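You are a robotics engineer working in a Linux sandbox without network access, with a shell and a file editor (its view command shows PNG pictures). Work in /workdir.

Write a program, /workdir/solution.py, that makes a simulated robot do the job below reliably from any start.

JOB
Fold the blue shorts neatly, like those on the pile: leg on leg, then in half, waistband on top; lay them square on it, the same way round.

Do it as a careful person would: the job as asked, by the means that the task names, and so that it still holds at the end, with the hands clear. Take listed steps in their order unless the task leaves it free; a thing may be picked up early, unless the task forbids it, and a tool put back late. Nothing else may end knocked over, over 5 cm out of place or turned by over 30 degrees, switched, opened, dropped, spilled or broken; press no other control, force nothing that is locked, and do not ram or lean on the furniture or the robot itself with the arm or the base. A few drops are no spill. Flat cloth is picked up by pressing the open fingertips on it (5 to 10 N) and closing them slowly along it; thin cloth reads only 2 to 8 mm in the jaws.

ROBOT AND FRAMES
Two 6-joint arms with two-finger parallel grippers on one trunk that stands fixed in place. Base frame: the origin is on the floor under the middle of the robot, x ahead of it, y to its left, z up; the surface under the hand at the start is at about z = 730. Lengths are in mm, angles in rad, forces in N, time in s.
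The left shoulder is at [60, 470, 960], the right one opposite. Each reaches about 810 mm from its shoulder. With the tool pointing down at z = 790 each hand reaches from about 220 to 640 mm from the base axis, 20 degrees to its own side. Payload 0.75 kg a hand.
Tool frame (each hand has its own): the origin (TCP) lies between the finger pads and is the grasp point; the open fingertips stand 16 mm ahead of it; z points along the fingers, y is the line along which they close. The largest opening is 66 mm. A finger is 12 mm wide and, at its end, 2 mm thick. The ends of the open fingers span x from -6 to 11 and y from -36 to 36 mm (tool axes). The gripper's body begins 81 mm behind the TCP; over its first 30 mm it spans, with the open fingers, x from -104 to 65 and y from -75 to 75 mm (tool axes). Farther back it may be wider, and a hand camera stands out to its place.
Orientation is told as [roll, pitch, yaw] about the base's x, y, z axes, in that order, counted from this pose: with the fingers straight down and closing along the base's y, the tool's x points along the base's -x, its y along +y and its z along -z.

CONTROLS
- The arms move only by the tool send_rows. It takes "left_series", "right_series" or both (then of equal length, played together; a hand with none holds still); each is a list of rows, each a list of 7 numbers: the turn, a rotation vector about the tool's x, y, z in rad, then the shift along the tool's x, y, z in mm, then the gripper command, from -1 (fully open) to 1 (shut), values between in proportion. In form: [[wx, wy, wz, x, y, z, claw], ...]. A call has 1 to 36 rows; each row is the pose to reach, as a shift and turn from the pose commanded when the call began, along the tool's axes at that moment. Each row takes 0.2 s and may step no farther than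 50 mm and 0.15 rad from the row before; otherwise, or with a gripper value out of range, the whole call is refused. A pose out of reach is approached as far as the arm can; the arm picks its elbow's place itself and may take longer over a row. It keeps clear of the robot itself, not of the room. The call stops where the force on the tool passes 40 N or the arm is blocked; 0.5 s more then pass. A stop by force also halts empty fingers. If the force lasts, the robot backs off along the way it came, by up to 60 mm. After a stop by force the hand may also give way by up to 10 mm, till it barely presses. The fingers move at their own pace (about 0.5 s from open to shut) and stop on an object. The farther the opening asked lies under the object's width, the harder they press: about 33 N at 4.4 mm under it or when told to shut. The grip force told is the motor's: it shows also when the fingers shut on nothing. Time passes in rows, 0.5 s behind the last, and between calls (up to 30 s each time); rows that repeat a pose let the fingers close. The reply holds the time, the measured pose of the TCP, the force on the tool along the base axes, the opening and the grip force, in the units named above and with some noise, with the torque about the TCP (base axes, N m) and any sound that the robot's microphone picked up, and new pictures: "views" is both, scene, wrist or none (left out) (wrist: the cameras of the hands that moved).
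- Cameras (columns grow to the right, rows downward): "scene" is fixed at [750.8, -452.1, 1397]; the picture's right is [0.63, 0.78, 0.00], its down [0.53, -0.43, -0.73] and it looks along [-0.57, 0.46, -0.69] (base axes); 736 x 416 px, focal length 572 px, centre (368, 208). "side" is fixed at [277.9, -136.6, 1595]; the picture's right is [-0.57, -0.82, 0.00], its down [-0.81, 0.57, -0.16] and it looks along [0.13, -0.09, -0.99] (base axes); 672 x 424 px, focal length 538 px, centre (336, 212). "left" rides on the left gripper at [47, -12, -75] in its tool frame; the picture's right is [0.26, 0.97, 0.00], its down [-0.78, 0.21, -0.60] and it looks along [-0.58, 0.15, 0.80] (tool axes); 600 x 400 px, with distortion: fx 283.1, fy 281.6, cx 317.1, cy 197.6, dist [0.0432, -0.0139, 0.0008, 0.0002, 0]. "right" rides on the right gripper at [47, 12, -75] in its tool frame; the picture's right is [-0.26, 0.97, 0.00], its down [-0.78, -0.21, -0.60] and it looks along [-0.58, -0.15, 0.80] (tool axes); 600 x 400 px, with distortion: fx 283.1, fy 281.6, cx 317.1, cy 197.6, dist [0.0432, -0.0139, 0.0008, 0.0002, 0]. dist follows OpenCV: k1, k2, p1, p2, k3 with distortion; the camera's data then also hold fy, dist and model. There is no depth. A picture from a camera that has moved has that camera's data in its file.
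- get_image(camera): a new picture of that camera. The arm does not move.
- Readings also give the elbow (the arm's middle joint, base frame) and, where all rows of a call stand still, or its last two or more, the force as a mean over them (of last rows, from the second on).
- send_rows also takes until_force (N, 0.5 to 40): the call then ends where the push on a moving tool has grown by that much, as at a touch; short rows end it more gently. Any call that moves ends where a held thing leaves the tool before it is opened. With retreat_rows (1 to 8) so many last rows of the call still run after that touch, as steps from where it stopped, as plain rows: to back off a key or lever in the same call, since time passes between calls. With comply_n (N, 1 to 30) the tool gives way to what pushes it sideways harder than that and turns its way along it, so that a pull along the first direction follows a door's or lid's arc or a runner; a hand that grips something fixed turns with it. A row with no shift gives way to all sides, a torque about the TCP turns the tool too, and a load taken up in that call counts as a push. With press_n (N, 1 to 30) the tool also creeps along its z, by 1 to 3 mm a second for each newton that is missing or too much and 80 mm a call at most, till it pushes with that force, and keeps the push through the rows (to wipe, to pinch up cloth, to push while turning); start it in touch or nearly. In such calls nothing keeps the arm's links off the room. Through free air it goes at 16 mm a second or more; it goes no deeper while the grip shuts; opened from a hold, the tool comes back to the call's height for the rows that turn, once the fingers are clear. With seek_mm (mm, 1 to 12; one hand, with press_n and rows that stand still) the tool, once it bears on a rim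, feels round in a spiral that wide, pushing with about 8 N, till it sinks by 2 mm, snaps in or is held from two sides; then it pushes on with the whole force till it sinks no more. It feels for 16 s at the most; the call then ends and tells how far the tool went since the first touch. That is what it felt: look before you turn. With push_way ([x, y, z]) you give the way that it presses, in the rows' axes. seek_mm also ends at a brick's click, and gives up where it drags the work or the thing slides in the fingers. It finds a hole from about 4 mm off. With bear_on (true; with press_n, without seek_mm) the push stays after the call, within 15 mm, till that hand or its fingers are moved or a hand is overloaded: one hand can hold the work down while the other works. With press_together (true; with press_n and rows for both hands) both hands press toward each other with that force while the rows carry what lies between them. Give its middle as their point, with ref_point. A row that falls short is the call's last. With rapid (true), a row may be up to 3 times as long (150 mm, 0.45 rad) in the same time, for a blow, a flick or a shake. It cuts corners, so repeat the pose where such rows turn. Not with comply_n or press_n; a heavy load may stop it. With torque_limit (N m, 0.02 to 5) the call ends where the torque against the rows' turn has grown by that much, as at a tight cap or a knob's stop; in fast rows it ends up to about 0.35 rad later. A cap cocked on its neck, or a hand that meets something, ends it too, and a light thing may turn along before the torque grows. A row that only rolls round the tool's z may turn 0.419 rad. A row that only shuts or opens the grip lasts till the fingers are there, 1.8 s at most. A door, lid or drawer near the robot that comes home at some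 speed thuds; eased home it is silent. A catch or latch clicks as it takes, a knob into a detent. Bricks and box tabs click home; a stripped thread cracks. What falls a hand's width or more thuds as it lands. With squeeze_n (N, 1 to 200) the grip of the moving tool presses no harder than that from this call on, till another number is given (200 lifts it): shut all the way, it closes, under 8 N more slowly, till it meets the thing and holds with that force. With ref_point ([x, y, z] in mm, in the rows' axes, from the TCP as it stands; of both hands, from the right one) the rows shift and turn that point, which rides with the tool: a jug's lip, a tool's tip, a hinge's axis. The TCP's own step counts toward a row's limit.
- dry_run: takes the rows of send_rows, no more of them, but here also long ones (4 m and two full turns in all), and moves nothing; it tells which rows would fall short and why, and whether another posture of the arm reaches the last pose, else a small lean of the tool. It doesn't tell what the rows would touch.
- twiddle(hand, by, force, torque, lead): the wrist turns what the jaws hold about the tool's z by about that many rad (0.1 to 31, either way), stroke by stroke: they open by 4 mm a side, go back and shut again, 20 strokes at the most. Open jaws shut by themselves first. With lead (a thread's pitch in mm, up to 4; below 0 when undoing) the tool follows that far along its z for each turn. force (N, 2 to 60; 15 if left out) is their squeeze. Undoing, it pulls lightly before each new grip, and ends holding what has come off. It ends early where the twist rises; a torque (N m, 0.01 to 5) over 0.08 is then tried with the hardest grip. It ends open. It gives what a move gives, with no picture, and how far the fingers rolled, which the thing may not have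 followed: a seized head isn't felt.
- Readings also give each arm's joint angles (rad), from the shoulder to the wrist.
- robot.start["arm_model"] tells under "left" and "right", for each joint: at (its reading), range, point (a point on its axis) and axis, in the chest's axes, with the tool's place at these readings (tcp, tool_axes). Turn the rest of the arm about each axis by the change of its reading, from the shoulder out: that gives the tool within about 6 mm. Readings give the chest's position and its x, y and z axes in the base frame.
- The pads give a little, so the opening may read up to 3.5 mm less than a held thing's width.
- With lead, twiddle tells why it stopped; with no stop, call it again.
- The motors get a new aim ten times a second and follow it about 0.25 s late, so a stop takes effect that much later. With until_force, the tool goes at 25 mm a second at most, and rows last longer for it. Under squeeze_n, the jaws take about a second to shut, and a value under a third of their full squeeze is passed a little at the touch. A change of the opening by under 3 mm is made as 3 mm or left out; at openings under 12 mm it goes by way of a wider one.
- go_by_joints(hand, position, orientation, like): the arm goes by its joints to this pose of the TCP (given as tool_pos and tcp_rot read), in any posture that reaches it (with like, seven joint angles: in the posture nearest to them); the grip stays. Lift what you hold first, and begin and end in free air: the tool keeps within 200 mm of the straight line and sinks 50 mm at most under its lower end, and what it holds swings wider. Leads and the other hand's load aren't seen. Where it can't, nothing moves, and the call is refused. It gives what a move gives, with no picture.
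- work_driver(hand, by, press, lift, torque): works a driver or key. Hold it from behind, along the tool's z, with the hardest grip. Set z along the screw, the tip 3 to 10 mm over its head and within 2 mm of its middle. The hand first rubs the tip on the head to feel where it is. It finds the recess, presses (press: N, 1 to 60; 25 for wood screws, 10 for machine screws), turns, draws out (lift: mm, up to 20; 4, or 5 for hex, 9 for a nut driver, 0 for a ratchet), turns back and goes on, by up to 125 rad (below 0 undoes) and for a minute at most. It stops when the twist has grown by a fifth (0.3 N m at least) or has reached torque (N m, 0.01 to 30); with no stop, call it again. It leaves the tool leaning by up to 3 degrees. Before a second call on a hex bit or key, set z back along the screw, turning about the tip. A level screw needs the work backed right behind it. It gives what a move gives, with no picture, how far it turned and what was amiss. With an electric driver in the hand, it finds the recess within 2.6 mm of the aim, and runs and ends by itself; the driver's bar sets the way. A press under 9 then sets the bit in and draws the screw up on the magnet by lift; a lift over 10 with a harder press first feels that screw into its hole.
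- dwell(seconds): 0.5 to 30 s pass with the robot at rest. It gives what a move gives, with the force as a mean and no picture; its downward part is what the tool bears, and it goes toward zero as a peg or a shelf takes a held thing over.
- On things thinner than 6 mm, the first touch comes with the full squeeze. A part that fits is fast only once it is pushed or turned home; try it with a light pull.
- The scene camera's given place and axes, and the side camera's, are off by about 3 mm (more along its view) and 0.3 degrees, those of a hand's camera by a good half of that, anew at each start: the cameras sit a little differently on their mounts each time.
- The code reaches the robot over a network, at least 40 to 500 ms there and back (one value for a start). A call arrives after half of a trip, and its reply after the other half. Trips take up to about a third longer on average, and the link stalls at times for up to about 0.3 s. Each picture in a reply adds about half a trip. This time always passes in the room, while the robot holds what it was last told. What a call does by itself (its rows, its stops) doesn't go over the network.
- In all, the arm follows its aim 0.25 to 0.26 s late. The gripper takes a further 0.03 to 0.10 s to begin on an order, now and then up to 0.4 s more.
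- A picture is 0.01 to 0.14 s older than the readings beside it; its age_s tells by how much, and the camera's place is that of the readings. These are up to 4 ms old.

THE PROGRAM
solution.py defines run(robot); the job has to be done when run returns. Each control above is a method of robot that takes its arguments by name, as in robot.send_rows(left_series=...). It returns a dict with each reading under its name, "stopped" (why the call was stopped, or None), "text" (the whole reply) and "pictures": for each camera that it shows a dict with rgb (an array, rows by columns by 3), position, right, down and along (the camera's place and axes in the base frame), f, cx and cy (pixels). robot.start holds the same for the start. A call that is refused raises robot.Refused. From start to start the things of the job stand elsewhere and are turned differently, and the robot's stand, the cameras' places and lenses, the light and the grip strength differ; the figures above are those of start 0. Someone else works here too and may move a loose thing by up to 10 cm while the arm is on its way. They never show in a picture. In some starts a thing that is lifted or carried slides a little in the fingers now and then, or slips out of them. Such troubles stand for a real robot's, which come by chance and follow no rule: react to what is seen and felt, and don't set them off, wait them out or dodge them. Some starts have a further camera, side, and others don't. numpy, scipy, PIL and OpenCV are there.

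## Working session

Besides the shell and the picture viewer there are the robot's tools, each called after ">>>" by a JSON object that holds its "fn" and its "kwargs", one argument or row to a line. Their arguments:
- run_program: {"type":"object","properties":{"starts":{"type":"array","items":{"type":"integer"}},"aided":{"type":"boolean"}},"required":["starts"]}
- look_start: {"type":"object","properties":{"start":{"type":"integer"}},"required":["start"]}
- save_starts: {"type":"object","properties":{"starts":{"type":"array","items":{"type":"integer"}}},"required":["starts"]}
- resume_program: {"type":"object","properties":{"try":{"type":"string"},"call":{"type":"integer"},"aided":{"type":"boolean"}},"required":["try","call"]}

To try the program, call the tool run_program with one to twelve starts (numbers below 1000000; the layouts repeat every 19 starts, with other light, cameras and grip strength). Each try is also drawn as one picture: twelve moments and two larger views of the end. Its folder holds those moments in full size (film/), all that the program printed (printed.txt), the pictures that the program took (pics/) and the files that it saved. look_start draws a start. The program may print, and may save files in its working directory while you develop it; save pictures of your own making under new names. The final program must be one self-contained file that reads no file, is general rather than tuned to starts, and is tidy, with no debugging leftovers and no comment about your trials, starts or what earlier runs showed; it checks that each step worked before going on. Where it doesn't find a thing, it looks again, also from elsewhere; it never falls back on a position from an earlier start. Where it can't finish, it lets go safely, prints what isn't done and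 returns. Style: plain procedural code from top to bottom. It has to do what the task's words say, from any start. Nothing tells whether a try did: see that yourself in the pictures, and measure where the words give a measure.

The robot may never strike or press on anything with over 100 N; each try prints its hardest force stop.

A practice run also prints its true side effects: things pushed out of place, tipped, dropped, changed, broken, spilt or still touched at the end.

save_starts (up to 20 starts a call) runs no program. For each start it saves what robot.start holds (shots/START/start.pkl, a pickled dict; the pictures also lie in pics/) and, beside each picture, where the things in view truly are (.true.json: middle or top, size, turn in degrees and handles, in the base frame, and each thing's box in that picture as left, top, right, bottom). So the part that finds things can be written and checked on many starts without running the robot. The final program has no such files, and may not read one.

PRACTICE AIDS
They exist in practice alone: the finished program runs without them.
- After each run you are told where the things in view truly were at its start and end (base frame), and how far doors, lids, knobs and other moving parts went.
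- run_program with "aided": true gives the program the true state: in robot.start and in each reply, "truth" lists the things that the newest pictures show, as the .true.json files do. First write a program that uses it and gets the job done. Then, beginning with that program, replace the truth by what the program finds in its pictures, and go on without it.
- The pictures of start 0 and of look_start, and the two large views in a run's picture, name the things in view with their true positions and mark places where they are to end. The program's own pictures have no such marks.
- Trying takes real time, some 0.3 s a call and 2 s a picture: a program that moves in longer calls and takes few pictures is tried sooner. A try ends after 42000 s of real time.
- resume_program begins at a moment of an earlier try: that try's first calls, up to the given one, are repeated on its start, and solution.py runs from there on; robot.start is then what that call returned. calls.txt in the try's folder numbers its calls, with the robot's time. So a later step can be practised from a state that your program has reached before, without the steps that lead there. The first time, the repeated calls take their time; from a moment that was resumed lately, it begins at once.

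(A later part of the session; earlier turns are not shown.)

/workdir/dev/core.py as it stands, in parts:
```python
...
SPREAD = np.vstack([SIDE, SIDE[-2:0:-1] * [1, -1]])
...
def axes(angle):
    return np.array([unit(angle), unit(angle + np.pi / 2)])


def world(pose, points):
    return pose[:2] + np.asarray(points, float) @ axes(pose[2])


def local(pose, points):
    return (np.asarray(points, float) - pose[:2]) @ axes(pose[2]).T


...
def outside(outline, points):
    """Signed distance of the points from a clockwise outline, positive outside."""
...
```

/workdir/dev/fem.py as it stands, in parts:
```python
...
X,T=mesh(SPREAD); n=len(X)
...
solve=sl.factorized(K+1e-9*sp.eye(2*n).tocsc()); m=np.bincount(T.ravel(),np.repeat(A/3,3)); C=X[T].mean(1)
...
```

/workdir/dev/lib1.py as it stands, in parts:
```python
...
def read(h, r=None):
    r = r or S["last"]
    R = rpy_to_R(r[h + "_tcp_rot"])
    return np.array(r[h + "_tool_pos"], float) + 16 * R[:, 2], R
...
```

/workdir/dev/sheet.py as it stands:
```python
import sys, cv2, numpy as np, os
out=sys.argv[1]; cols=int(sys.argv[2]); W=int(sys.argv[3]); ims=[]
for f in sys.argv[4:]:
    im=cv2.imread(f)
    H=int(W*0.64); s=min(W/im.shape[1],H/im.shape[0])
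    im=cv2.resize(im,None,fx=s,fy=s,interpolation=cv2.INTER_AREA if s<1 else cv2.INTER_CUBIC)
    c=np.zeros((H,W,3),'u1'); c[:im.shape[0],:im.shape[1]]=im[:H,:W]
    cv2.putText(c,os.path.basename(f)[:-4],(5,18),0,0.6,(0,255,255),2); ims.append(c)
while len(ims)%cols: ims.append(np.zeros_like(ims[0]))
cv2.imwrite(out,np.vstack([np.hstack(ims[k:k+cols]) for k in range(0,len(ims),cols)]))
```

```bash
cd /workdir; for k in 0 4 14; do echo "== $k"; tail -n +7 runs/014_start$k/log.txt | cut -c1-200; done; fs=""; for k in 0 4 3 15 8 14; do f=$(ls runs/014_start$k/pics/*side.png | tail -1); cp $f /tmp/S$k.png; fs="$fs /tmp/S$k.png"; done; ls runs/014_start0/film; python dev/sheet.py pics/s.png 4 500 $fs runs/014_start0/film/0[5-9]*.png runs/014_start0/film/10*.png
```

```text
== 0
survey [ 243.8 -112.2    0.1] 0.5561314108085167 pile [ 494.7 -614.3] 4.6798289103868935
[7] play t=21.2 real=64 | l [413  88 760] d=[-1  0 10] tilt=1 roll=0.5 Fz=1.8 w=49.0/0 | r [ 377 -245  751] d=[-7  2  1] tilt=2 roll=1.7 Fz=3.0 w=49.0/0
[8] play t=22.4 real=68 | l [414  87 752] d=[ 0 -1  2] tilt=0 roll=0.3 Fz=1.6 w=49.0/0 | r [ 383 -245  749] d=[-1  2 -1] tilt=0 roll=0.2 Fz=2.5 w=49.0/0
[9] play t=23.5 real=72 | l [415  85 742] d=[ 1 -2  6] tilt=1 roll=0.7 Fz=2.9 w=49.0/0 | r [ 382 -246  737] d=[-2  1  1] tilt=0 roll=0.1 Fz=2.2 w=49.0/0
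[10] play t=24.9 real=97 | l [415  85 735] d=[ 1 -2 -1] tilt=1 roll=0.8 Fz=4.0 w=49.0/0 | r [ 383 -246  731] d=[-1  1 -5] tilt=0 roll=0.3 Fz=4.8 w=49.0/0
      T [[240, 207, 736], [240, -427, 735], [720, -309, 736], [719, 85, 740]] neck [ 720 -110  732] top 748.0
[11] play t=31.3 real=332 | l [ 349 -115  737] d=[6 0 1] tilt=20 roll=-0.6 Fz=6.0 w=49.3/1 | r [ 680 -149  734] d=[ 2 -4 -2] tilt=39 roll=0.1 Fz=6.3 w=49.0/0
      T [[190, -231, 734], [814, -326, 734], [836, -9, 736], [481, 163, 740]] neck [659  80 732] top 770.0
[12] play t=33.3 real=380 | l [ 336 -107  784] d=[ -7   8 -33] tilt=17 roll=-0.2 Fz=-3.3 w=49.0/0 | r [ 666 -146  780] d=[-12  -1 -34] tilt=36 roll=1.2 Fz=-3.9 w=49.0/0
      T [[187, -232, 731], [816, -324, 732], [834, -7, 735], [478, 165, 739]] neck [656  82 732] top 771.0
[13] play t=36.8 real=388 | l [ 437  279 1005] d=[ -3  -1 -15] tilt=4 roll=2.3 Fz=-3.7 w=65.9/0 | r [ 441 -280 1008] d=[  1   0 -12] tilt=4 roll=-3.0 Fz=1.5 w=65.9/0
SEEN turned [ 463.5 -355.9   65.7] corners [[-1.0, 303.0], [174.0, -308.0], [471.0, -194.0], [481.0, 201.0]]
POSE  [578.8 -99.5] 72.7 rest [[-3.0, 18.0], [96.0, 24.0], [-76.0, -19.0], [-17.0, -22.0]]
KEEP turned after call 15
[16] play t=41.7 real=401 | r [ 220 -194  793] d=[20 12 43] tilt=28 roll=-4.1 Fz=1.9 w=43.9/0 | l [480 142 795] d=[-4  4 45] tilt=3 roll=2.6 Fz=0.7 w=43.6/0
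      TEXT right hand out of reach, approached as far as the arm can: row 8 (row 8: the arm would meet the robot's body; short by 15.0 mm and 0.035 rad)
FAILED a move ended early: out of reach
== 4
survey [194.4  37.8  -0.2] 0.4717538628287675 pile [ 371.6 -480.2] 2.3627239171648102
[7] play t=21.3 real=67 | l [323 240 755] d=[-2  3  5] tilt=1 roll=-0.5 Fz=1.8 w=49.0/0 | r [347 -90 750] d=[ 3 -2  0] tilt=1 roll=1.4 Fz=2.6 w=50.2/0
[8] play t=22.5 real=71 | l [324 239 751] d=[-1  2  1] tilt=0 roll=-0.3 Fz=2.7 w=49.0/0 | r [345 -87 750] d=[1 1 0] tilt=0 roll=0.1 Fz=1.4 w=50.2/0
[9] play t=23.6 real=77 | l [324 239 738] d=[-1  2  2] tilt=0 roll=-0.3 Fz=2.7 w=49.0/0 | r [345 -86 738] d=[1 1 2] tilt=0 roll=0.2 Fz=2.4 w=50.2/0
      T [[190, 357, 736], [190, -277, 736], [670, -159, 736], [669, 235, 740]] neck [670  40 732] top 748.0
[10] play t=25.1 real=112 | l [325 238 733] d=[ 0  0 -3] tilt=0 roll=0.2 Fz=5.1 w=49.0/0 | r [345 -85 732] d=[ 1  2 -4] tilt=0 roll=0.4 Fz=6.9 w=50.2/1
      T [[190, 357, 735], [190, -277, 736], [670, -159, 736], [669, 235, 740]] neck [670  40 732] top 747.0
[11] play t=32.1 real=362 | l [ 348 -150  738] d=[5 5 2] tilt=31 roll=-1.5 Fz=3.0 w=49.0/0 | r [ 667 -121  737] d=[-1 14  1] tilt=37 roll=0.3 Fz=7.9 w=49.8/0
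      T [[202, -236, 733], [788, -317, 732], [823, 42, 735], [454, 186, 740]] neck [640 123 732] top 768.0
[12] play t=34.1 real=403 | l [ 340 -144  786] d=[ -3  11 -33] tilt=28 roll=-1.2 Fz=-3.4 w=49.0/0 | r [ 659 -129  782] d=[ -9   6 -35] tilt=34 roll=1.5 Fz=-4.5 w=50.2/0
      T [[201, -237, 733], [794, -317, 732], [822, 42, 735], [455, 187, 739]] neck [640 123 732] top 769.0
[13] play t=37.6 real=411 | l [ 435  279 1007] d=[ -5  -1 -13] tilt=4 roll=1.5 Fz=-4.2 w=66.1/0 | r [ 440 -272 1004] d=[  0   8 -16] tilt=4 roll=-2.0 Fz=0.5 w=66.1/0
SEEN turned [ 495.8 -333.9   71.9] corners [[1.0, 310.0], [108.0, -278.0], [458.0, -194.0], [483.0, 200.0]]
POSE  [568.  -81.2] 74.8 rest [[-6.0, -4.0], [72.0, 37.0], [-55.0, -16.0], [-11.0, -18.0]]
KEEP turned after call 15
[16] play t=41.8 real=421 | r [ 228 -191  790] d=[11 23 40] tilt=20 roll=-3.6 Fz=1.6 w=44.5/0 | l [455 166 795] d=[-7  7 45] tilt=2 roll=1.7 Fz=1.7 w=44.1/0
      TEXT right hand out of reach, approached as far as the arm can: row 8 (row 8: the arm would meet the robot's body; short by 5.0 mm and 0.0 rad)
FAILED a move ended early: out of reach
== 14
survey [260.2 -46.1  -2.3] 0.5809591867477908 pile [ 451.9 -615.9] -7.632234695801443
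[7] play t=22.0 real=69 | l [439 147 755] d=[1 0 5] tilt=2 roll=0.5 Fz=2.6 w=50.0/0 | r [ 390 -194  756] d=[-4 -7  6] tilt=1 roll=-0.6 Fz=3.3 w=51.1/0
[8] play t=23.4 real=73 | l [438 145 751] d=[ 0 -2  1] tilt=0 roll=0.4 Fz=1.7 w=50.0/0 | r [ 393 -187  752] d=[-1  0  2] tilt=0 roll=-0.1 Fz=2.7 w=51.1/0
[9] play t=24.5 real=78 | l [438 145 739] d=[ 0 -2  3] tilt=0 roll=0.4 Fz=1.8 w=50.0/0 | r [ 394 -187  739] d=[-1  0  3] tilt=0 roll=-0.1 Fz=2.6 w=51.1/0
      T [[273, 268, 736], [246, -365, 736], [730, -268, 737], [746, 125, 741]] neck [739 -69 732] top 748.0
[10] play t=26.5 real=131 | l [439 145 732] d=[ 0 -2 -4] tilt=1 roll=0.6 Fz=6.4 w=50.0/0 | r [ 396 -185  733] d=[ 1  1 -3] tilt=0 roll=0.3 Fz=5.3 w=50.2/0
      T [[274, 268, 736], [246, -364, 734], [730, -268, 736], [746, 125, 740]] neck [739 -69 732] top 748.0
[11] play t=32.8 real=357 | l [ 353 -115  734] d=[10  0 -2] tilt=20 roll=1.4 Fz=7.5 w=49.6/0 | r [ 687 -149  739] d=[ 9 -4  3] tilt=40 roll=1.0 Fz=7.1 w=50.5/0
      T [[200, -249, 734], [850, -306, 734], [816, 64, 735], [436, 172, 740]] neck [625 119 732] top 768.0
[12] play t=34.9 real=400 | l [ 343 -110  777] d=[  0   5 -37] tilt=17 roll=2.1 Fz=-3.1 w=50.0/0 | r [ 678 -150  787] d=[  0  -5 -32] tilt=38 roll=2.5 Fz=-5.3 w=49.6/0
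      T [[198, -257, 733], [852, -303, 733], [814, 64, 736], [435, 173, 739]] neck [623 120 732] top 769.0
[13] play t=38.5 real=412 | l [ 434  279 1003] d=[ -6  -1 -17] tilt=3 roll=1.8 Fz=-2.6 w=65.9/0 | r [ 442 -274 1001] d=[  2   6 -19] tilt=5 roll=-1.8 Fz=1.0 w=63.5/0
SEEN turned [ 499.3 -338.9   74.9] corners [[1.0, 312.0], [126.0, -331.0], [471.0, -199.0], [478.0, 195.0]]
POSE  [574.8 -80.8] 80.0 rest [[1.0, 23.0], [70.0, 5.0], [-56.0, -13.0], [-15.0, -15.0]]
KEEP turned after call 15
[16] play t=43.6 real=424 | r [ 224 -213  789] d=[ 9 20 39] tilt=21 roll=-3.7 Fz=2.9 w=43.5/0 | l [436 154 796] d=[-4  2 46] tilt=3 roll=2.7 Fz=1.8 w=44.1/0
      TEXT right hand out of reach, approached as far as the arm can: row 8 (row 8: the arm would meet the robot's body; short by 8.0 mm and 0.017 rad)
FAILED a move ended early: out of reach
00_0s.png
01_6s.png
02_6s.png
03_12s.png
04_13s.png
05_21s.png
06_21s.png
07_31s.png
08_37s.png
09_37s.png
10_37s.png
11_42s.png
```

View /workdir/pics/s.png

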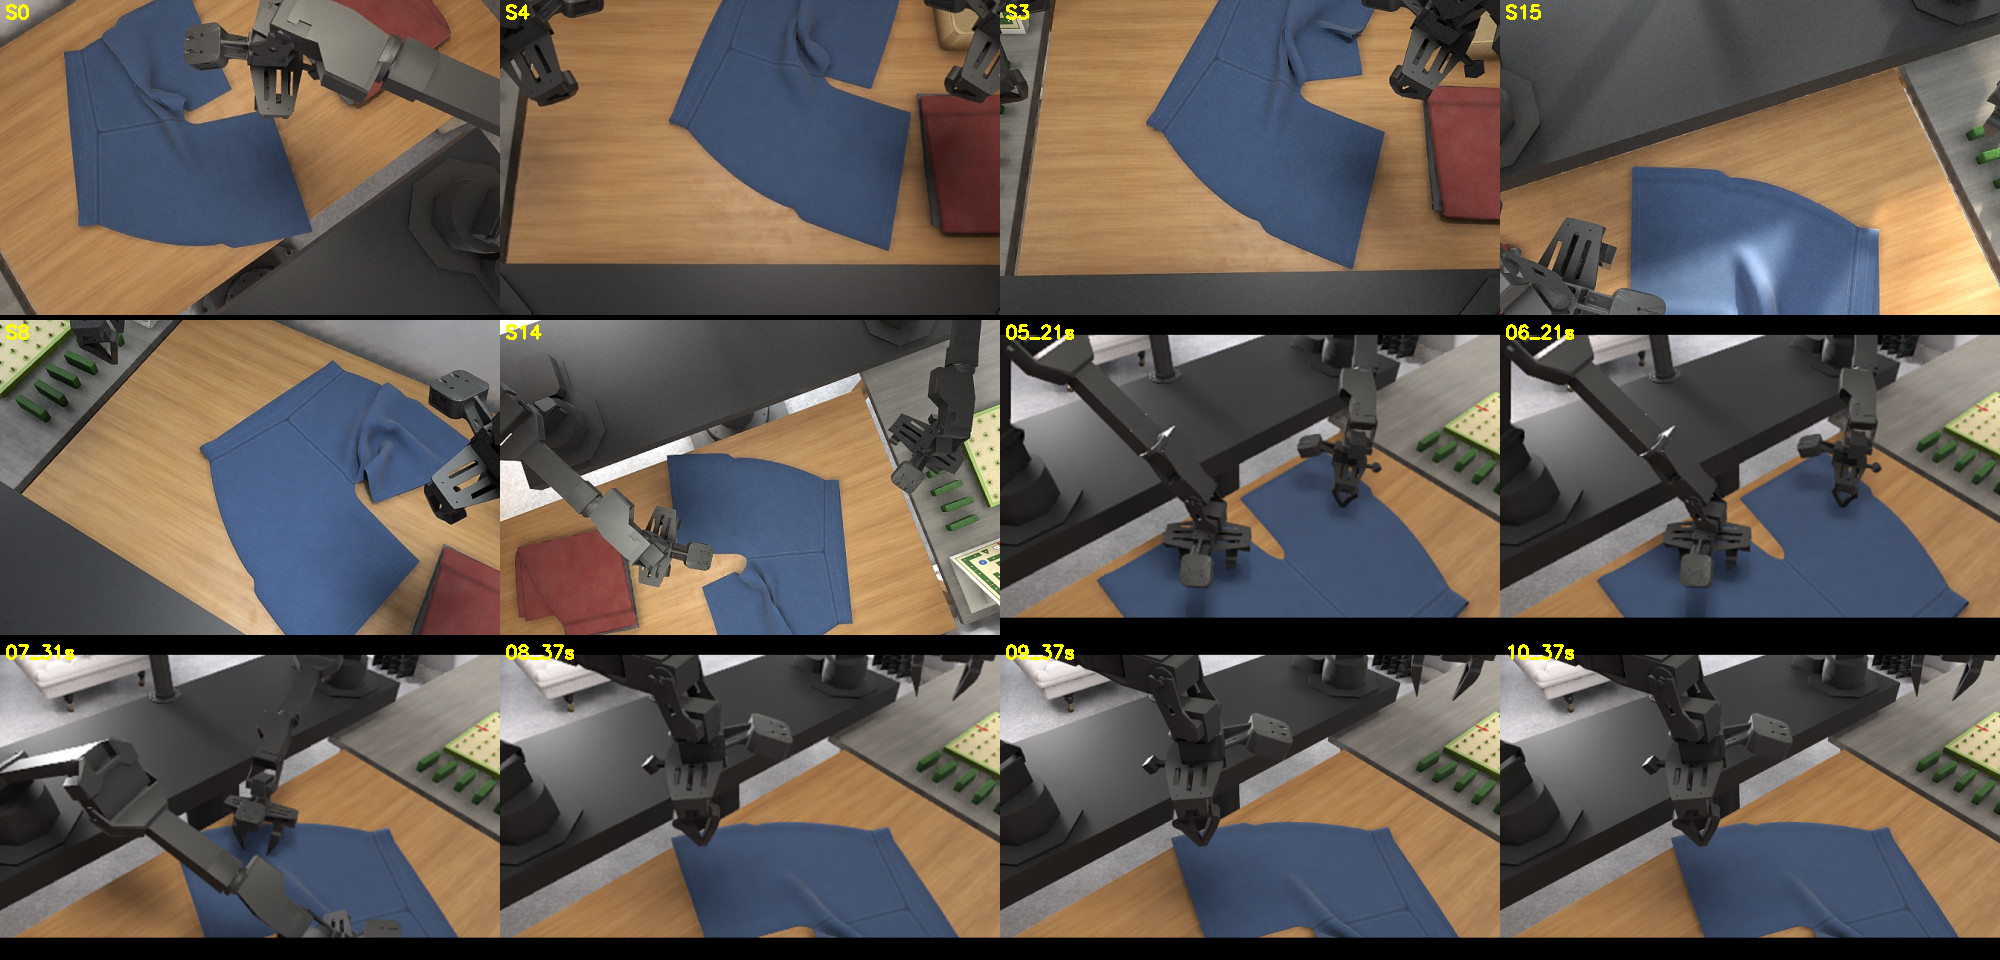

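```bash
cd /workdir; cat > dev/fem3.py <<'EOF'
exec(open('/workdir/dev/fem.py').read().split("if __name__")[0])
np.set_printoptions(suppress=True,precision=0,linewidth=200)
c0=m@X/m.sum(); RB=np.stack([np.tile([1,0],(n,1)),np.tile([0,1],(n,1)),np.c_[-(X-c0)[:,1],(X-c0)[:,0]]]).astype(float); RM=(RB**2*m[:,None]).sum((1,2))
keep=np.unique(cKDTree(C).query(X[::2])[1])[::2]; Wk=W[keep]; Ck=C[keep]
def resp(f):
    f=f-np.einsum('k,kij->ij',(RB*f).sum((1,2))/RM,RB)*m[:,None]
    u=solve(f.ravel()); return Wk@(np.einsum('tia,ta->ti',B,u[dof])@D)
SP=np.array([(u,v) for u in range(50,451,40) for v in range(-260,261,40)],float); SP=SP[outside(SPREAD,SP)<-30]
def unitresp(s):
    w=m*np.exp(-((X-s)**2).sum(1)/2/20**2); w/=w.sum(); return w@X,np.stack([resp(w[:,None]*e) for e in np.eye(2)])
PP,UR=map(np.array,zip(*[unitresp(s) for s in SP]))
def friction(p0,p1):
    d=local(p0,world(p1,X))-X; a=p1[2]-p0[2]; v=d@axes(-a/2)
    return -m[:,None]*v/np.maximum(np.linalg.norm(v,axis=1),1e-3*0+0.02*np.linalg.norm(v,axis=1).max())[:,None]
def field(f,p,q,Up,Uq,ten=0,rf=None):
    rf=resp(f) if rf is None else rf
    F=f.sum(0); M0=(X[:,0]*f[:,1]-X[:,1]*f[:,0]).sum(); M=M0-(p[:,0]*F[1]-p[:,1]*F[0]); d=q-p; L=np.linalg.norm(d,axis=1); d=d/L[:,None]; t=np.c_[-d[:,1],d[:,0]]
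    fq=-(M/L)[:,None]*t+d*(np.maximum(-d@F,0)+ten)[:,None]; fp=-F-fq
    s=rf+np.einsum('pk,pkij->pij',fp,Up)+np.einsum('pk,pkij->pij',fq,Uq)
    return -((s[...,0]+s[...,1])/2-np.hypot((s[...,0]-s[...,1])/2,s[...,2]))
def placed(spot, place, angle): return np.r_[np.array(place, float) - np.array(spot, float) @ axes(angle), angle]
def case(name,poses,a,b):
    (p,Up),(q,Uq)=unitresp(np.array(a,float)),unitresp(np.array(b,float)); print(name)
    for ten in (0,60000):
        out=[]
        for p0,p1 in zip(poses,poses[1:]):
            c=field(friction(p0,p1),p[None],q[None],Up[None],Uq[None],ten)[0]
            out.append('%d/%d'%(c[Ck[:,1]>0].max(),c[Ck[:,1]<0].max()))
        print('  ten',ten,'left/right',*out)
if __name__=='__main__':
  for x0,y0 in ((430,-110),(430,40),(420,82)):
    S=np.linspace(0,1,7)
    case(f'013 {x0},{y0}',[placed((240,0),(x0+(402-x0)*s+160*s*(1-s),y0+(45-y0)*s),-1.62*s) for s in S],(170,190),(250,-160))
    case(f'014 {x0},{y0}',[placed((240,0),(np.interp(s,[0,.6,1],[190,190,225])+240*np.sin(1.57*(1-s))+318*np.sin(1.57*s),y0+(-45-y0)*s),1.57*s) for s in S],(170,200),(140,-135))
EOF
python dev/fem3.py
```

```text
013 430,-110
  ten 0 left/right 568/444 487/401 396/468 306/519 439/543 335/534
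  ten 60000 left/right 597/564 536/401 451/465 345/516 270/542 258/546
014 430,-110
  ten 0 left/right 237/724 325/724 249/695 328/679 341/637 376/580
  ten 60000 left/right 490/804 579/855 475/816 316/702 363/677 407/678
013 430,40
  ten 0 left/right 641/388 584/434 529/474 481/499 446/505 441/494
  ten 60000 left/right 625/480 575/429 517/470 465/499 435/513 434/510
014 430,40
  ten 0 left/right 374/713 464/740 256/661 337/500 470/744 391/501
  ten 60000 left/right 628/853 719/884 511/807 324/645 362/470 422/511
013 420,82
  ten 0 left/right 651/387 614/427 568/461 525/482 496/488 490/478
  ten 60000 left/right 631/495 594/424 549/459 508/485 483/497 481/494
014 420,82
  ten 0 left/right 407/719 489/735 258/646 334/474 488/735 391/538
  ten 60000 left/right 662/862 744/881 513/793 322/622 360/422 422/455
```

```bash
cd /workdir; cat > dev/fem4.py <<'EOF'
exec(open('/workdir/dev/fem3.py').read().split("if __name__=='__main__':\n  for x0")[0])
import itertools
def screw(p0,p1,k=5):
    a=p1[2]-p0[2]
    if abs(a)<1e-6: return [p0+(p1-p0)*s for s in np.linspace(0,1,k)]
    icr=np.linalg.solve(np.eye(2)-axes(a).T,p1[:2]-p0[:2]@axes(a))
    return [np.r_[icr+(p0[:2]-icr)@axes(a*s),p0[2]+a*s] for s in np.linspace(0,1,k)]
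def best(p0,p1,edge,pile_edge,left_edge,top=1):
    ps=screw(p0,p1); co=np.array([world(p,SPREAD) for p in ps[1:]])
    if co[...,0].min()<edge-25 or co[...,1].min()<pile_edge+10 or co[...,1].max()>left_edge+20 or co[...,0].max()>edge+745: return [(9999,)]
    Wd=np.array([world(p,PP) for p in ps]); ok={}
    for h,sy in ((0,470),(1,-470)):
        ok[h]=np.nonzero(((np.hypot(Wd[...,0]-60,Wd[...,1]-sy)<=700)&(Wd[...,0]>=255)).all(0))[0]
    I,J=[a.ravel() for a in np.meshgrid(ok[0],ok[1])]; g=(np.linalg.norm(PP[I]-PP[J],axis=1)>250)&((Wd[:,I,1]-Wd[:,J,1]).min(0)>-60); I,J=I[g],J[g]
    if not len(I): return [(9999,)]
    f=friction(p0,p1); rf=resp(f); c=np.maximum(*[field(f,PP[I],PP[J],UR[I],UR[J],t,rf).max(1) for t in (0,50000)])
    return [(round(c[k]),SP[I[k]].astype(int).tolist(),SP[J[k]].astype(int).tolist()) for k in np.argsort(c)[:top]]
if __name__=='__main__':
  sign=int(sys.argv[1])
  for hem,yc,pe in ((190,-110,-480),(190,40,-322),(240,-60,-425)):
    edge=hem-30; p0=np.array([hem,yc,0.]); res=[]; ends=[placed((240,0),(545,y),sign*np.pi/2) for y in ((-40,0) if sign>0 else (20,60))]
    print('layout',hem,yc,'single',[best(p0,e,edge,pe,yc+440) for e in ends])
    for x,y,a in itertools.product((520,560,600),(-120,-70,-20,30,80),(0,15,30,45,60)):
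        p1=placed((240,0),(x,y),np.radians(sign*a)); b1=best(p0,p1,edge,pe,yc+440)[0]
        if b1[0]>650: continue
        for e in ends:
            b2=best(p1,e,edge,pe,yc+440)[0]; res.append((max(b1[0],b2[0]),(x,y,a),world(e,(240,0)).round().tolist(),b1,b2))
    for r in sorted(res)[:8]: print('  ',r,flush=True)
EOF
export OMP_NUM_THREADS=1 OPENBLAS_NUM_THREADS=1; time (python dev/fem4.py 1 > /tmp/a.txt & python dev/fem4.py -1 > /tmp/b.txt; wait); echo CCW; cat /tmp/a.txt; echo CW; cat /tmp/b.txt
```

```text
CCW
layout 190 -110 single [[(9999,)], [(9999,)]]
   (433, (560, 30, 45), [545.0, -40.0], (340, [410, 140], [210, -140]), (433, [130, 260], [90, -140]))
   (453, (600, 30, 15), [545.0, -40.0], (213, [370, 180], [170, -220]), (453, [170, 260], [90, -140]))
   (477, (560, 30, 60), [545.0, -40.0], (477, [370, 100], [130, -180]), (343, [170, 260], [90, -140]))
   (480, (600, -20, 15), [545.0, -40.0], (217, [370, 180], [290, -180]), (480, [290, 220], [90, -140]))
   (486, (600, 30, 0), [545.0, -40.0], (220, [330, 220], [290, -180]), (486, [130, 260], [90, -140]))
   (497, (560, 30, 30), [545.0, -40.0], (145, [410, 180], [250, -220]), (497, [130, 260], [90, -140]))
   (504, (600, -20, 0), [545.0, -40.0], (240, [330, 220], [330, -180]), (504, [290, 220], [90, -140]))
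   (531, (600, -70, 0), [545.0, -40.0], (288, [290, 180], [330, -140]), (531, [290, 220], [90, -140]))
layout 190 40 single [[(9999,)], [(9999,)]]
   (9999, (520, 30, 0), [545.0, -40.0], (194, [410, 140], [370, -140]), (9999,))
   (9999, (520, 30, 0), [545.0, 0.0], (194, [410, 140], [370, -140]), (9999,))
   (9999, (520, 80, 0), [545.0, -40.0], (179, [370, 180], [290, -180]), (9999,))
   (9999, (520, 80, 0), [545.0, 0.0], (179, [370, 180], [290, -180]), (9999,))
   (9999, (520, 80, 15), [545.0, -40.0], (170, [410, 100], [290, -220]), (9999,))
   (9999, (520, 80, 15), [545.0, 0.0], (170, [410, 100], [290, -220]), (9999,))
   (9999, (560, 30, 0), [545.0, -40.0], (221, [370, 140], [330, -180]), (9999,))
   (9999, (560, 30, 0), [545.0, 0.0], (221, [370, 140], [330, -180]), (9999,))
layout 240 -60 single [[(9999,)], [(9999,)]]
   (577, (600, 80, 60), [545.0, -40.0], (577, [410, 180], [90, -140]), (287, [170, 260], [50, -140]))
   (577, (600, 80, 60), [545.0, 0.0], (577, [410, 180], [90, -140]), (355, [210, 220], [50, -140]))
   (9999, (520, -70, 0), [545.0, -40.0], (129, [370, 180], [410, -180]), (9999,))
   (9999, (520, -70, 0), [545.0, 0.0], (129, [370, 180], [410, -180]), (9999,))
   (9999, (520, -20, 0), [545.0, -40.0], (211, [290, 220], [330, -140]), (9999,))
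   (9999, (520, -20, 0), [545.0, 0.0], (211, [290, 220], [330, -140]), (9999,))
   (9999, (520, -20, 15), [545.0, -40.0], (360, [330, 180], [330, -100]), (9999,))
   (9999, (520, -20, 15), [545.0, 0.0], (360, [330, 180], [330, -100]), (9999,))
CW
layout 190 -110 single [[(9999,)], [(9999,)]]
   (344, (600, -120, 15), [545.0, 60.0], (294, [210, 220], [370, -100]), (344, [130, 140], [170, -260]))
   (420, (600, -120, 15), [545.0, 20.0], (294, [210, 220], [370, -100]), (420, [90, 140], [130, -260]))
   (432, (560, -120, 30), [545.0, 20.0], (313, [210, 220], [370, 20]), (432, [130, 100], [170, -260]))
   (447, (600, -70, 15), [545.0, 20.0], (294, [250, 220], [330, -60]), (447, [90, 140], [170, -260]))
   (477, (600, -120, 0), [545.0, 20.0], (309, [250, 180], [330, -140]), (477, [130, 100], [170, -260]))
   (482, (560, -70, 30), [545.0, 20.0], (375, [90, 260], [250, 60]), (482, [90, 140], [130, -260]))
   (543, (560, -120, 45), [545.0, 20.0], (543, [130, 180], [410, -20]), (357, [90, 140], [130, -260]))
   (543, (560, -120, 45), [545.0, 60.0], (543, [130, 180], [410, -20]), (302, [130, 140], [130, -220]))
layout 190 40 single [[(9999,)], [(9999,)]]
   (433, (600, -20, 15), [545.0, 60.0], (239, [250, 220], [370, -140]), (433, [130, 140], [250, -220]))
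   (454, (600, 30, 15), [545.0, 60.0], (324, [290, 180], [250, -140]), (454, [130, 140], [250, -220]))
   (458, (560, -20, 15), [545.0, 60.0], (122, [290, 220], [410, -140]), (458, [130, 140], [170, -260]))
   (476, (600, 30, 0), [545.0, 60.0], (288, [330, 140], [290, -180]), (476, [130, 140], [250, -220]))
   (476, (600, 80, 15), [545.0, 60.0], (301, [290, 220], [290, -140]), (476, [130, 140], [290, -220]))
   (484, (600, 80, 0), [545.0, 60.0], (279, [330, 180], [290, -180]), (484, [130, 140], [290, -220]))
   (504, (560, 30, 15), [545.0, 60.0], (258, [330, 180], [290, -140]), (504, [130, 140], [290, -220]))
   (504, (560, 30, 30), [545.0, 60.0], (424, [250, 180], [410, -100]), (504, [130, 140], [290, -220]))
layout 240 -60 single [[(9999,)], [(9999,)]]
   (9999, (520, -120, 15), [545.0, 20.0], (223, [290, 220], [410, -140]), (9999,))
   (9999, (520, -120, 15), [545.0, 60.0], (223, [290, 220], [410, -140]), (9999,))
   (9999, (520, -70, 0), [545.0, 20.0], (129, [370, 180], [410, -180]), (9999,))
   (9999, (520, -70, 0), [545.0, 60.0], (129, [370, 180], [410, -180]), (9999,))
   (9999, (520, -70, 15), [545.0, 20.0], (451, [290, 180], [370, -140]), (9999,))
   (9999, (520, -70, 15), [545.0, 60.0], (451, [290, 180], [370, -140]), (9999,))
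   (9999, (520, -20, 0), [545.0, 20.0], (211, [290, 220], [330, -140]), (9999,))
   (9999, (520, -20, 0), [545.0, 60.0], (211, [290, 220], [330, -140]), (9999,))
real	0m11.347s
user	0m17.243s
sys	0m3.116s
```

```bash
cd /workdir; cat > dev/fem5.py <<'EOF'
exec(open('/workdir/dev/fem4.py').read().split("if __name__=='__main__':\n  sign")[0])
sign=1; LIM=430
for hem,yc,pe in eval(sys.argv[1]):
    edge=hem-30-10; p0=np.array([hem,yc,0.]); print('layout',hem,yc,pe)
    nodes=[(x,y,a) for x in (520,550,580,610) for y in (-80,-40,0,40,80,120) for a in (0,20,35,50,65,78)]+[(545,y,90) for y in (-45,-10,25)]
    pose={k:placed((240,0),k[:2],np.radians(sign*k[2])) for k in nodes}; pose['s']=p0; memo={}
    def cost(a,b):
        if (a,b) not in memo: memo[a,b]=best(pose[a],pose[b],edge,pe,yc+440)[0]
        return memo[a,b]
    layer={'s':(0,[])}
    for depth in range(4):
        new={}
        for a,(c,path) in sorted(layer.items(),key=lambda t:t[1][0]):
            for b in nodes:
                if a!='s' and (b[2]<=a[2] or b[2]-a[2]>56): continue
                if depth==3 and b[2]!=90: continue
                if b in new and new[b][0]<=c: continue
                e=cost(a,b); v=max(c,e[0])
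                if v<LIM and (b not in new or v<new[b][0]): new[b]=(v,path+[(b,e)])
        layer=new
        for b in layer:
            if b[2]==90: print(' strokes',depth+1,layer[b],flush=True)
EOF
export OMP_NUM_THREADS=1 OPENBLAS_NUM_THREADS=1; time (python dev/fem5.py "[(190,-110,-480),(190,40,-322)]" > /tmp/a.txt & python dev/fem5.py "[(240,-60,-425),(182,82,-304)]" > /tmp/b.txt; wait); cat /tmp/a.txt /tmp/b.txt
```

```text
layout 190 -110 -480
 strokes 2 (401, [((580, 40, 35), (134, [410, 140], [210, -220])), ((545, -45, 90), (401, [210, 220], [130, -140]))])
 strokes 3 (379, [((580, 0, 35), (260, [410, 140], [210, -220])), ((520, 40, 65), (341, [250, 220], [170, -180])), ((545, -45, 90), (379, [130, 220], [130, -140]))])
 strokes 3 (255, [((550, 40, 35), (154, [410, 140], [210, -180])), ((520, -80, 78), (255, [130, 220], [130, -220])), ((545, 25, 90), (164, [410, -20], [50, -140]))])
 strokes 3 (255, [((550, 40, 35), (154, [410, 140], [210, -180])), ((520, -80, 78), (255, [130, 220], [130, -220])), ((545, -10, 90), (200, [410, -60], [90, -140]))])
 strokes 4 (240, [((580, 40, 35), (134, [410, 140], [210, -220])), ((520, -80, 65), (175, [90, 180], [90, -220])), ((580, 40, 78), (212, [410, -20], [50, -100])), ((545, 25, 90), (240, [410, -60], [50, 260]))])
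 strokes 4 (222, [((580, 40, 35), (134, [410, 140], [210, -220])), ((550, -80, 65), (167, [90, 180], [130, -220])), ((550, 40, 78), (204, [410, 100], [50, -180])), ((545, -45, 90), (222, [130, 220], [90, -140]))])
 strokes 4 (212, [((580, 40, 35), (134, [410, 140], [210, -220])), ((520, -80, 65), (175, [90, 180], [90, -220])), ((580, 40, 78), (212, [410, -20], [50, -100])), ((545, -10, 90), (194, [130, 260], [90, -100]))])
layout 190 40 -322
 strokes 2 (368, [((580, 120, 35), (247, [410, 60], [170, -220])), ((545, -10, 90), (368, [130, 260], [90, -140]))])
 strokes 3 (356, [((580, 120, 35), (247, [410, 60], [170, -220])), ((550, 80, 65), (356, [170, 260], [90, -180])), ((545, -10, 90), (296, [130, 260], [90, -140]))])
 strokes 3 (300, [((580, 120, 35), (247, [410, 60], [170, -220])), ((550, 40, 65), (281, [130, 260], [90, -220])), ((545, -45, 90), (300, [130, 260], [90, -140]))])
 strokes 4 (284, [((580, 120, 35), (247, [410, 60], [170, -220])), ((550, 120, 50), (271, [170, 260], [130, -220])), ((550, 0, 78), (284, [50, 220], [90, -180])), ((545, -45, 90), (265, [130, 260], [50, -140]))])
 strokes 4 (337, [((580, 120, 35), (247, [410, 60], [170, -220])), ((520, 40, 65), (262, [170, 260], [50, -220])), ((550, 120, 78), (183, [410, -20], [50, -140])), ((545, -10, 90), (337, [410, -140], [50, 140]))])
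 strokes 4 (301, [((580, 120, 35), (247, [410, 60], [170, -220])), ((520, 40, 65), (262, [170, 260], [50, -220])), ((550, 120, 78), (183, [410, -20], [50, -140])), ((545, 25, 90), (301, [50, 220], [50, -140]))])
layout 240 -60 -425
 strokes 2 (420, [((610, 40, 35), (333, [370, 100], [170, -220])), ((545, -10, 90), (420, [250, 220], [90, -140]))])
 strokes 3 (286, [((610, 80, 35), (257, [410, 180], [170, -180])), ((580, -80, 78), (266, [90, 260], [90, -180])), ((545, -45, 90), (286, [410, -20], [250, 180]))])
 strokes 3 (266, [((610, 80, 35), (257, [410, 180], [170, -180])), ((580, -80, 78), (266, [90, 260], [90, -180])), ((545, -10, 90), (220, [410, 140], [90, -140]))])
 strokes 3 (270, [((610, 80, 35), (257, [410, 180], [170, -180])), ((580, -80, 78), (266, [90, 260], [90, -180])), ((545, 25, 90), (270, [410, 140], [50, -140]))])
 strokes 4 (251, [((610, 40, 20), (157, [410, 180], [210, -220])), ((580, 0, 35), (233, [90, 180], [130, -220])), ((610, 80, 50), (199, [410, 100], [90, -220])), ((545, -45, 90), (251, [170, 260], [50, -140]))])
 strokes 4 (257, [((610, 80, 35), (257, [410, 180], [170, -180])), ((580, -40, 65), (231, [130, 260], [90, -220])), ((580, 40, 78), (240, [410, 60], [50, -140])), ((545, -10, 90), (194, [130, 260], [90, -100]))])
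 strokes 4 (257, [((610, 80, 35), (257, [410, 180], [170, -180])), ((580, -40, 65), (231, [130, 260], [90, -220])), ((580, 40, 78), (240, [410, 60], [50, -140])), ((545, 25, 90), (240, [410, -60], [50, 260]))])
layout 182 82 -304
 strokes 3 (335, [((550, 120, 20), (189, [410, 60], [250, -220])), ((520, 80, 65), (332, [170, 260], [130, -180])), ((545, -45, 90), (335, [130, 220], [130, -140]))])
 strokes 3 (367, [((610, 120, 0), (315, [330, 180], [250, -180])), ((550, 120, 50), (333, [170, 260], [130, -220])), ((545, -10, 90), (367, [90, 220], [90, -140]))])
 strokes 4 (334, [((550, 120, 20), (189, [410, 60], [250, -220])), ((520, 80, 65), (332, [170, 260], [130, -180])), ((520, 40, 78), (302, [90, 220], [90, -180])), ((545, -45, 90), (334, [130, 180], [130, -140]))])
 strokes 4 (371, [((550, 120, 20), (189, [410, 60], [250, -220])), ((520, 80, 65), (332, [170, 260], [130, -180])), ((580, 120, 78), (367, [370, -100], [50, -100])), ((545, -10, 90), (371, [90, 260], [50, -100]))])
 strokes 4 (367, [((550, 120, 20), (189, [410, 60], [250, -220])), ((520, 80, 65), (332, [170, 260], [130, -180])), ((580, 120, 78), (367, [370, -100], [50, -100])), ((545, 25, 90), (330, [130, 220], [50, -100]))])
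real	1m41.499s
user	2m23.907s
sys	0m15.451s
```

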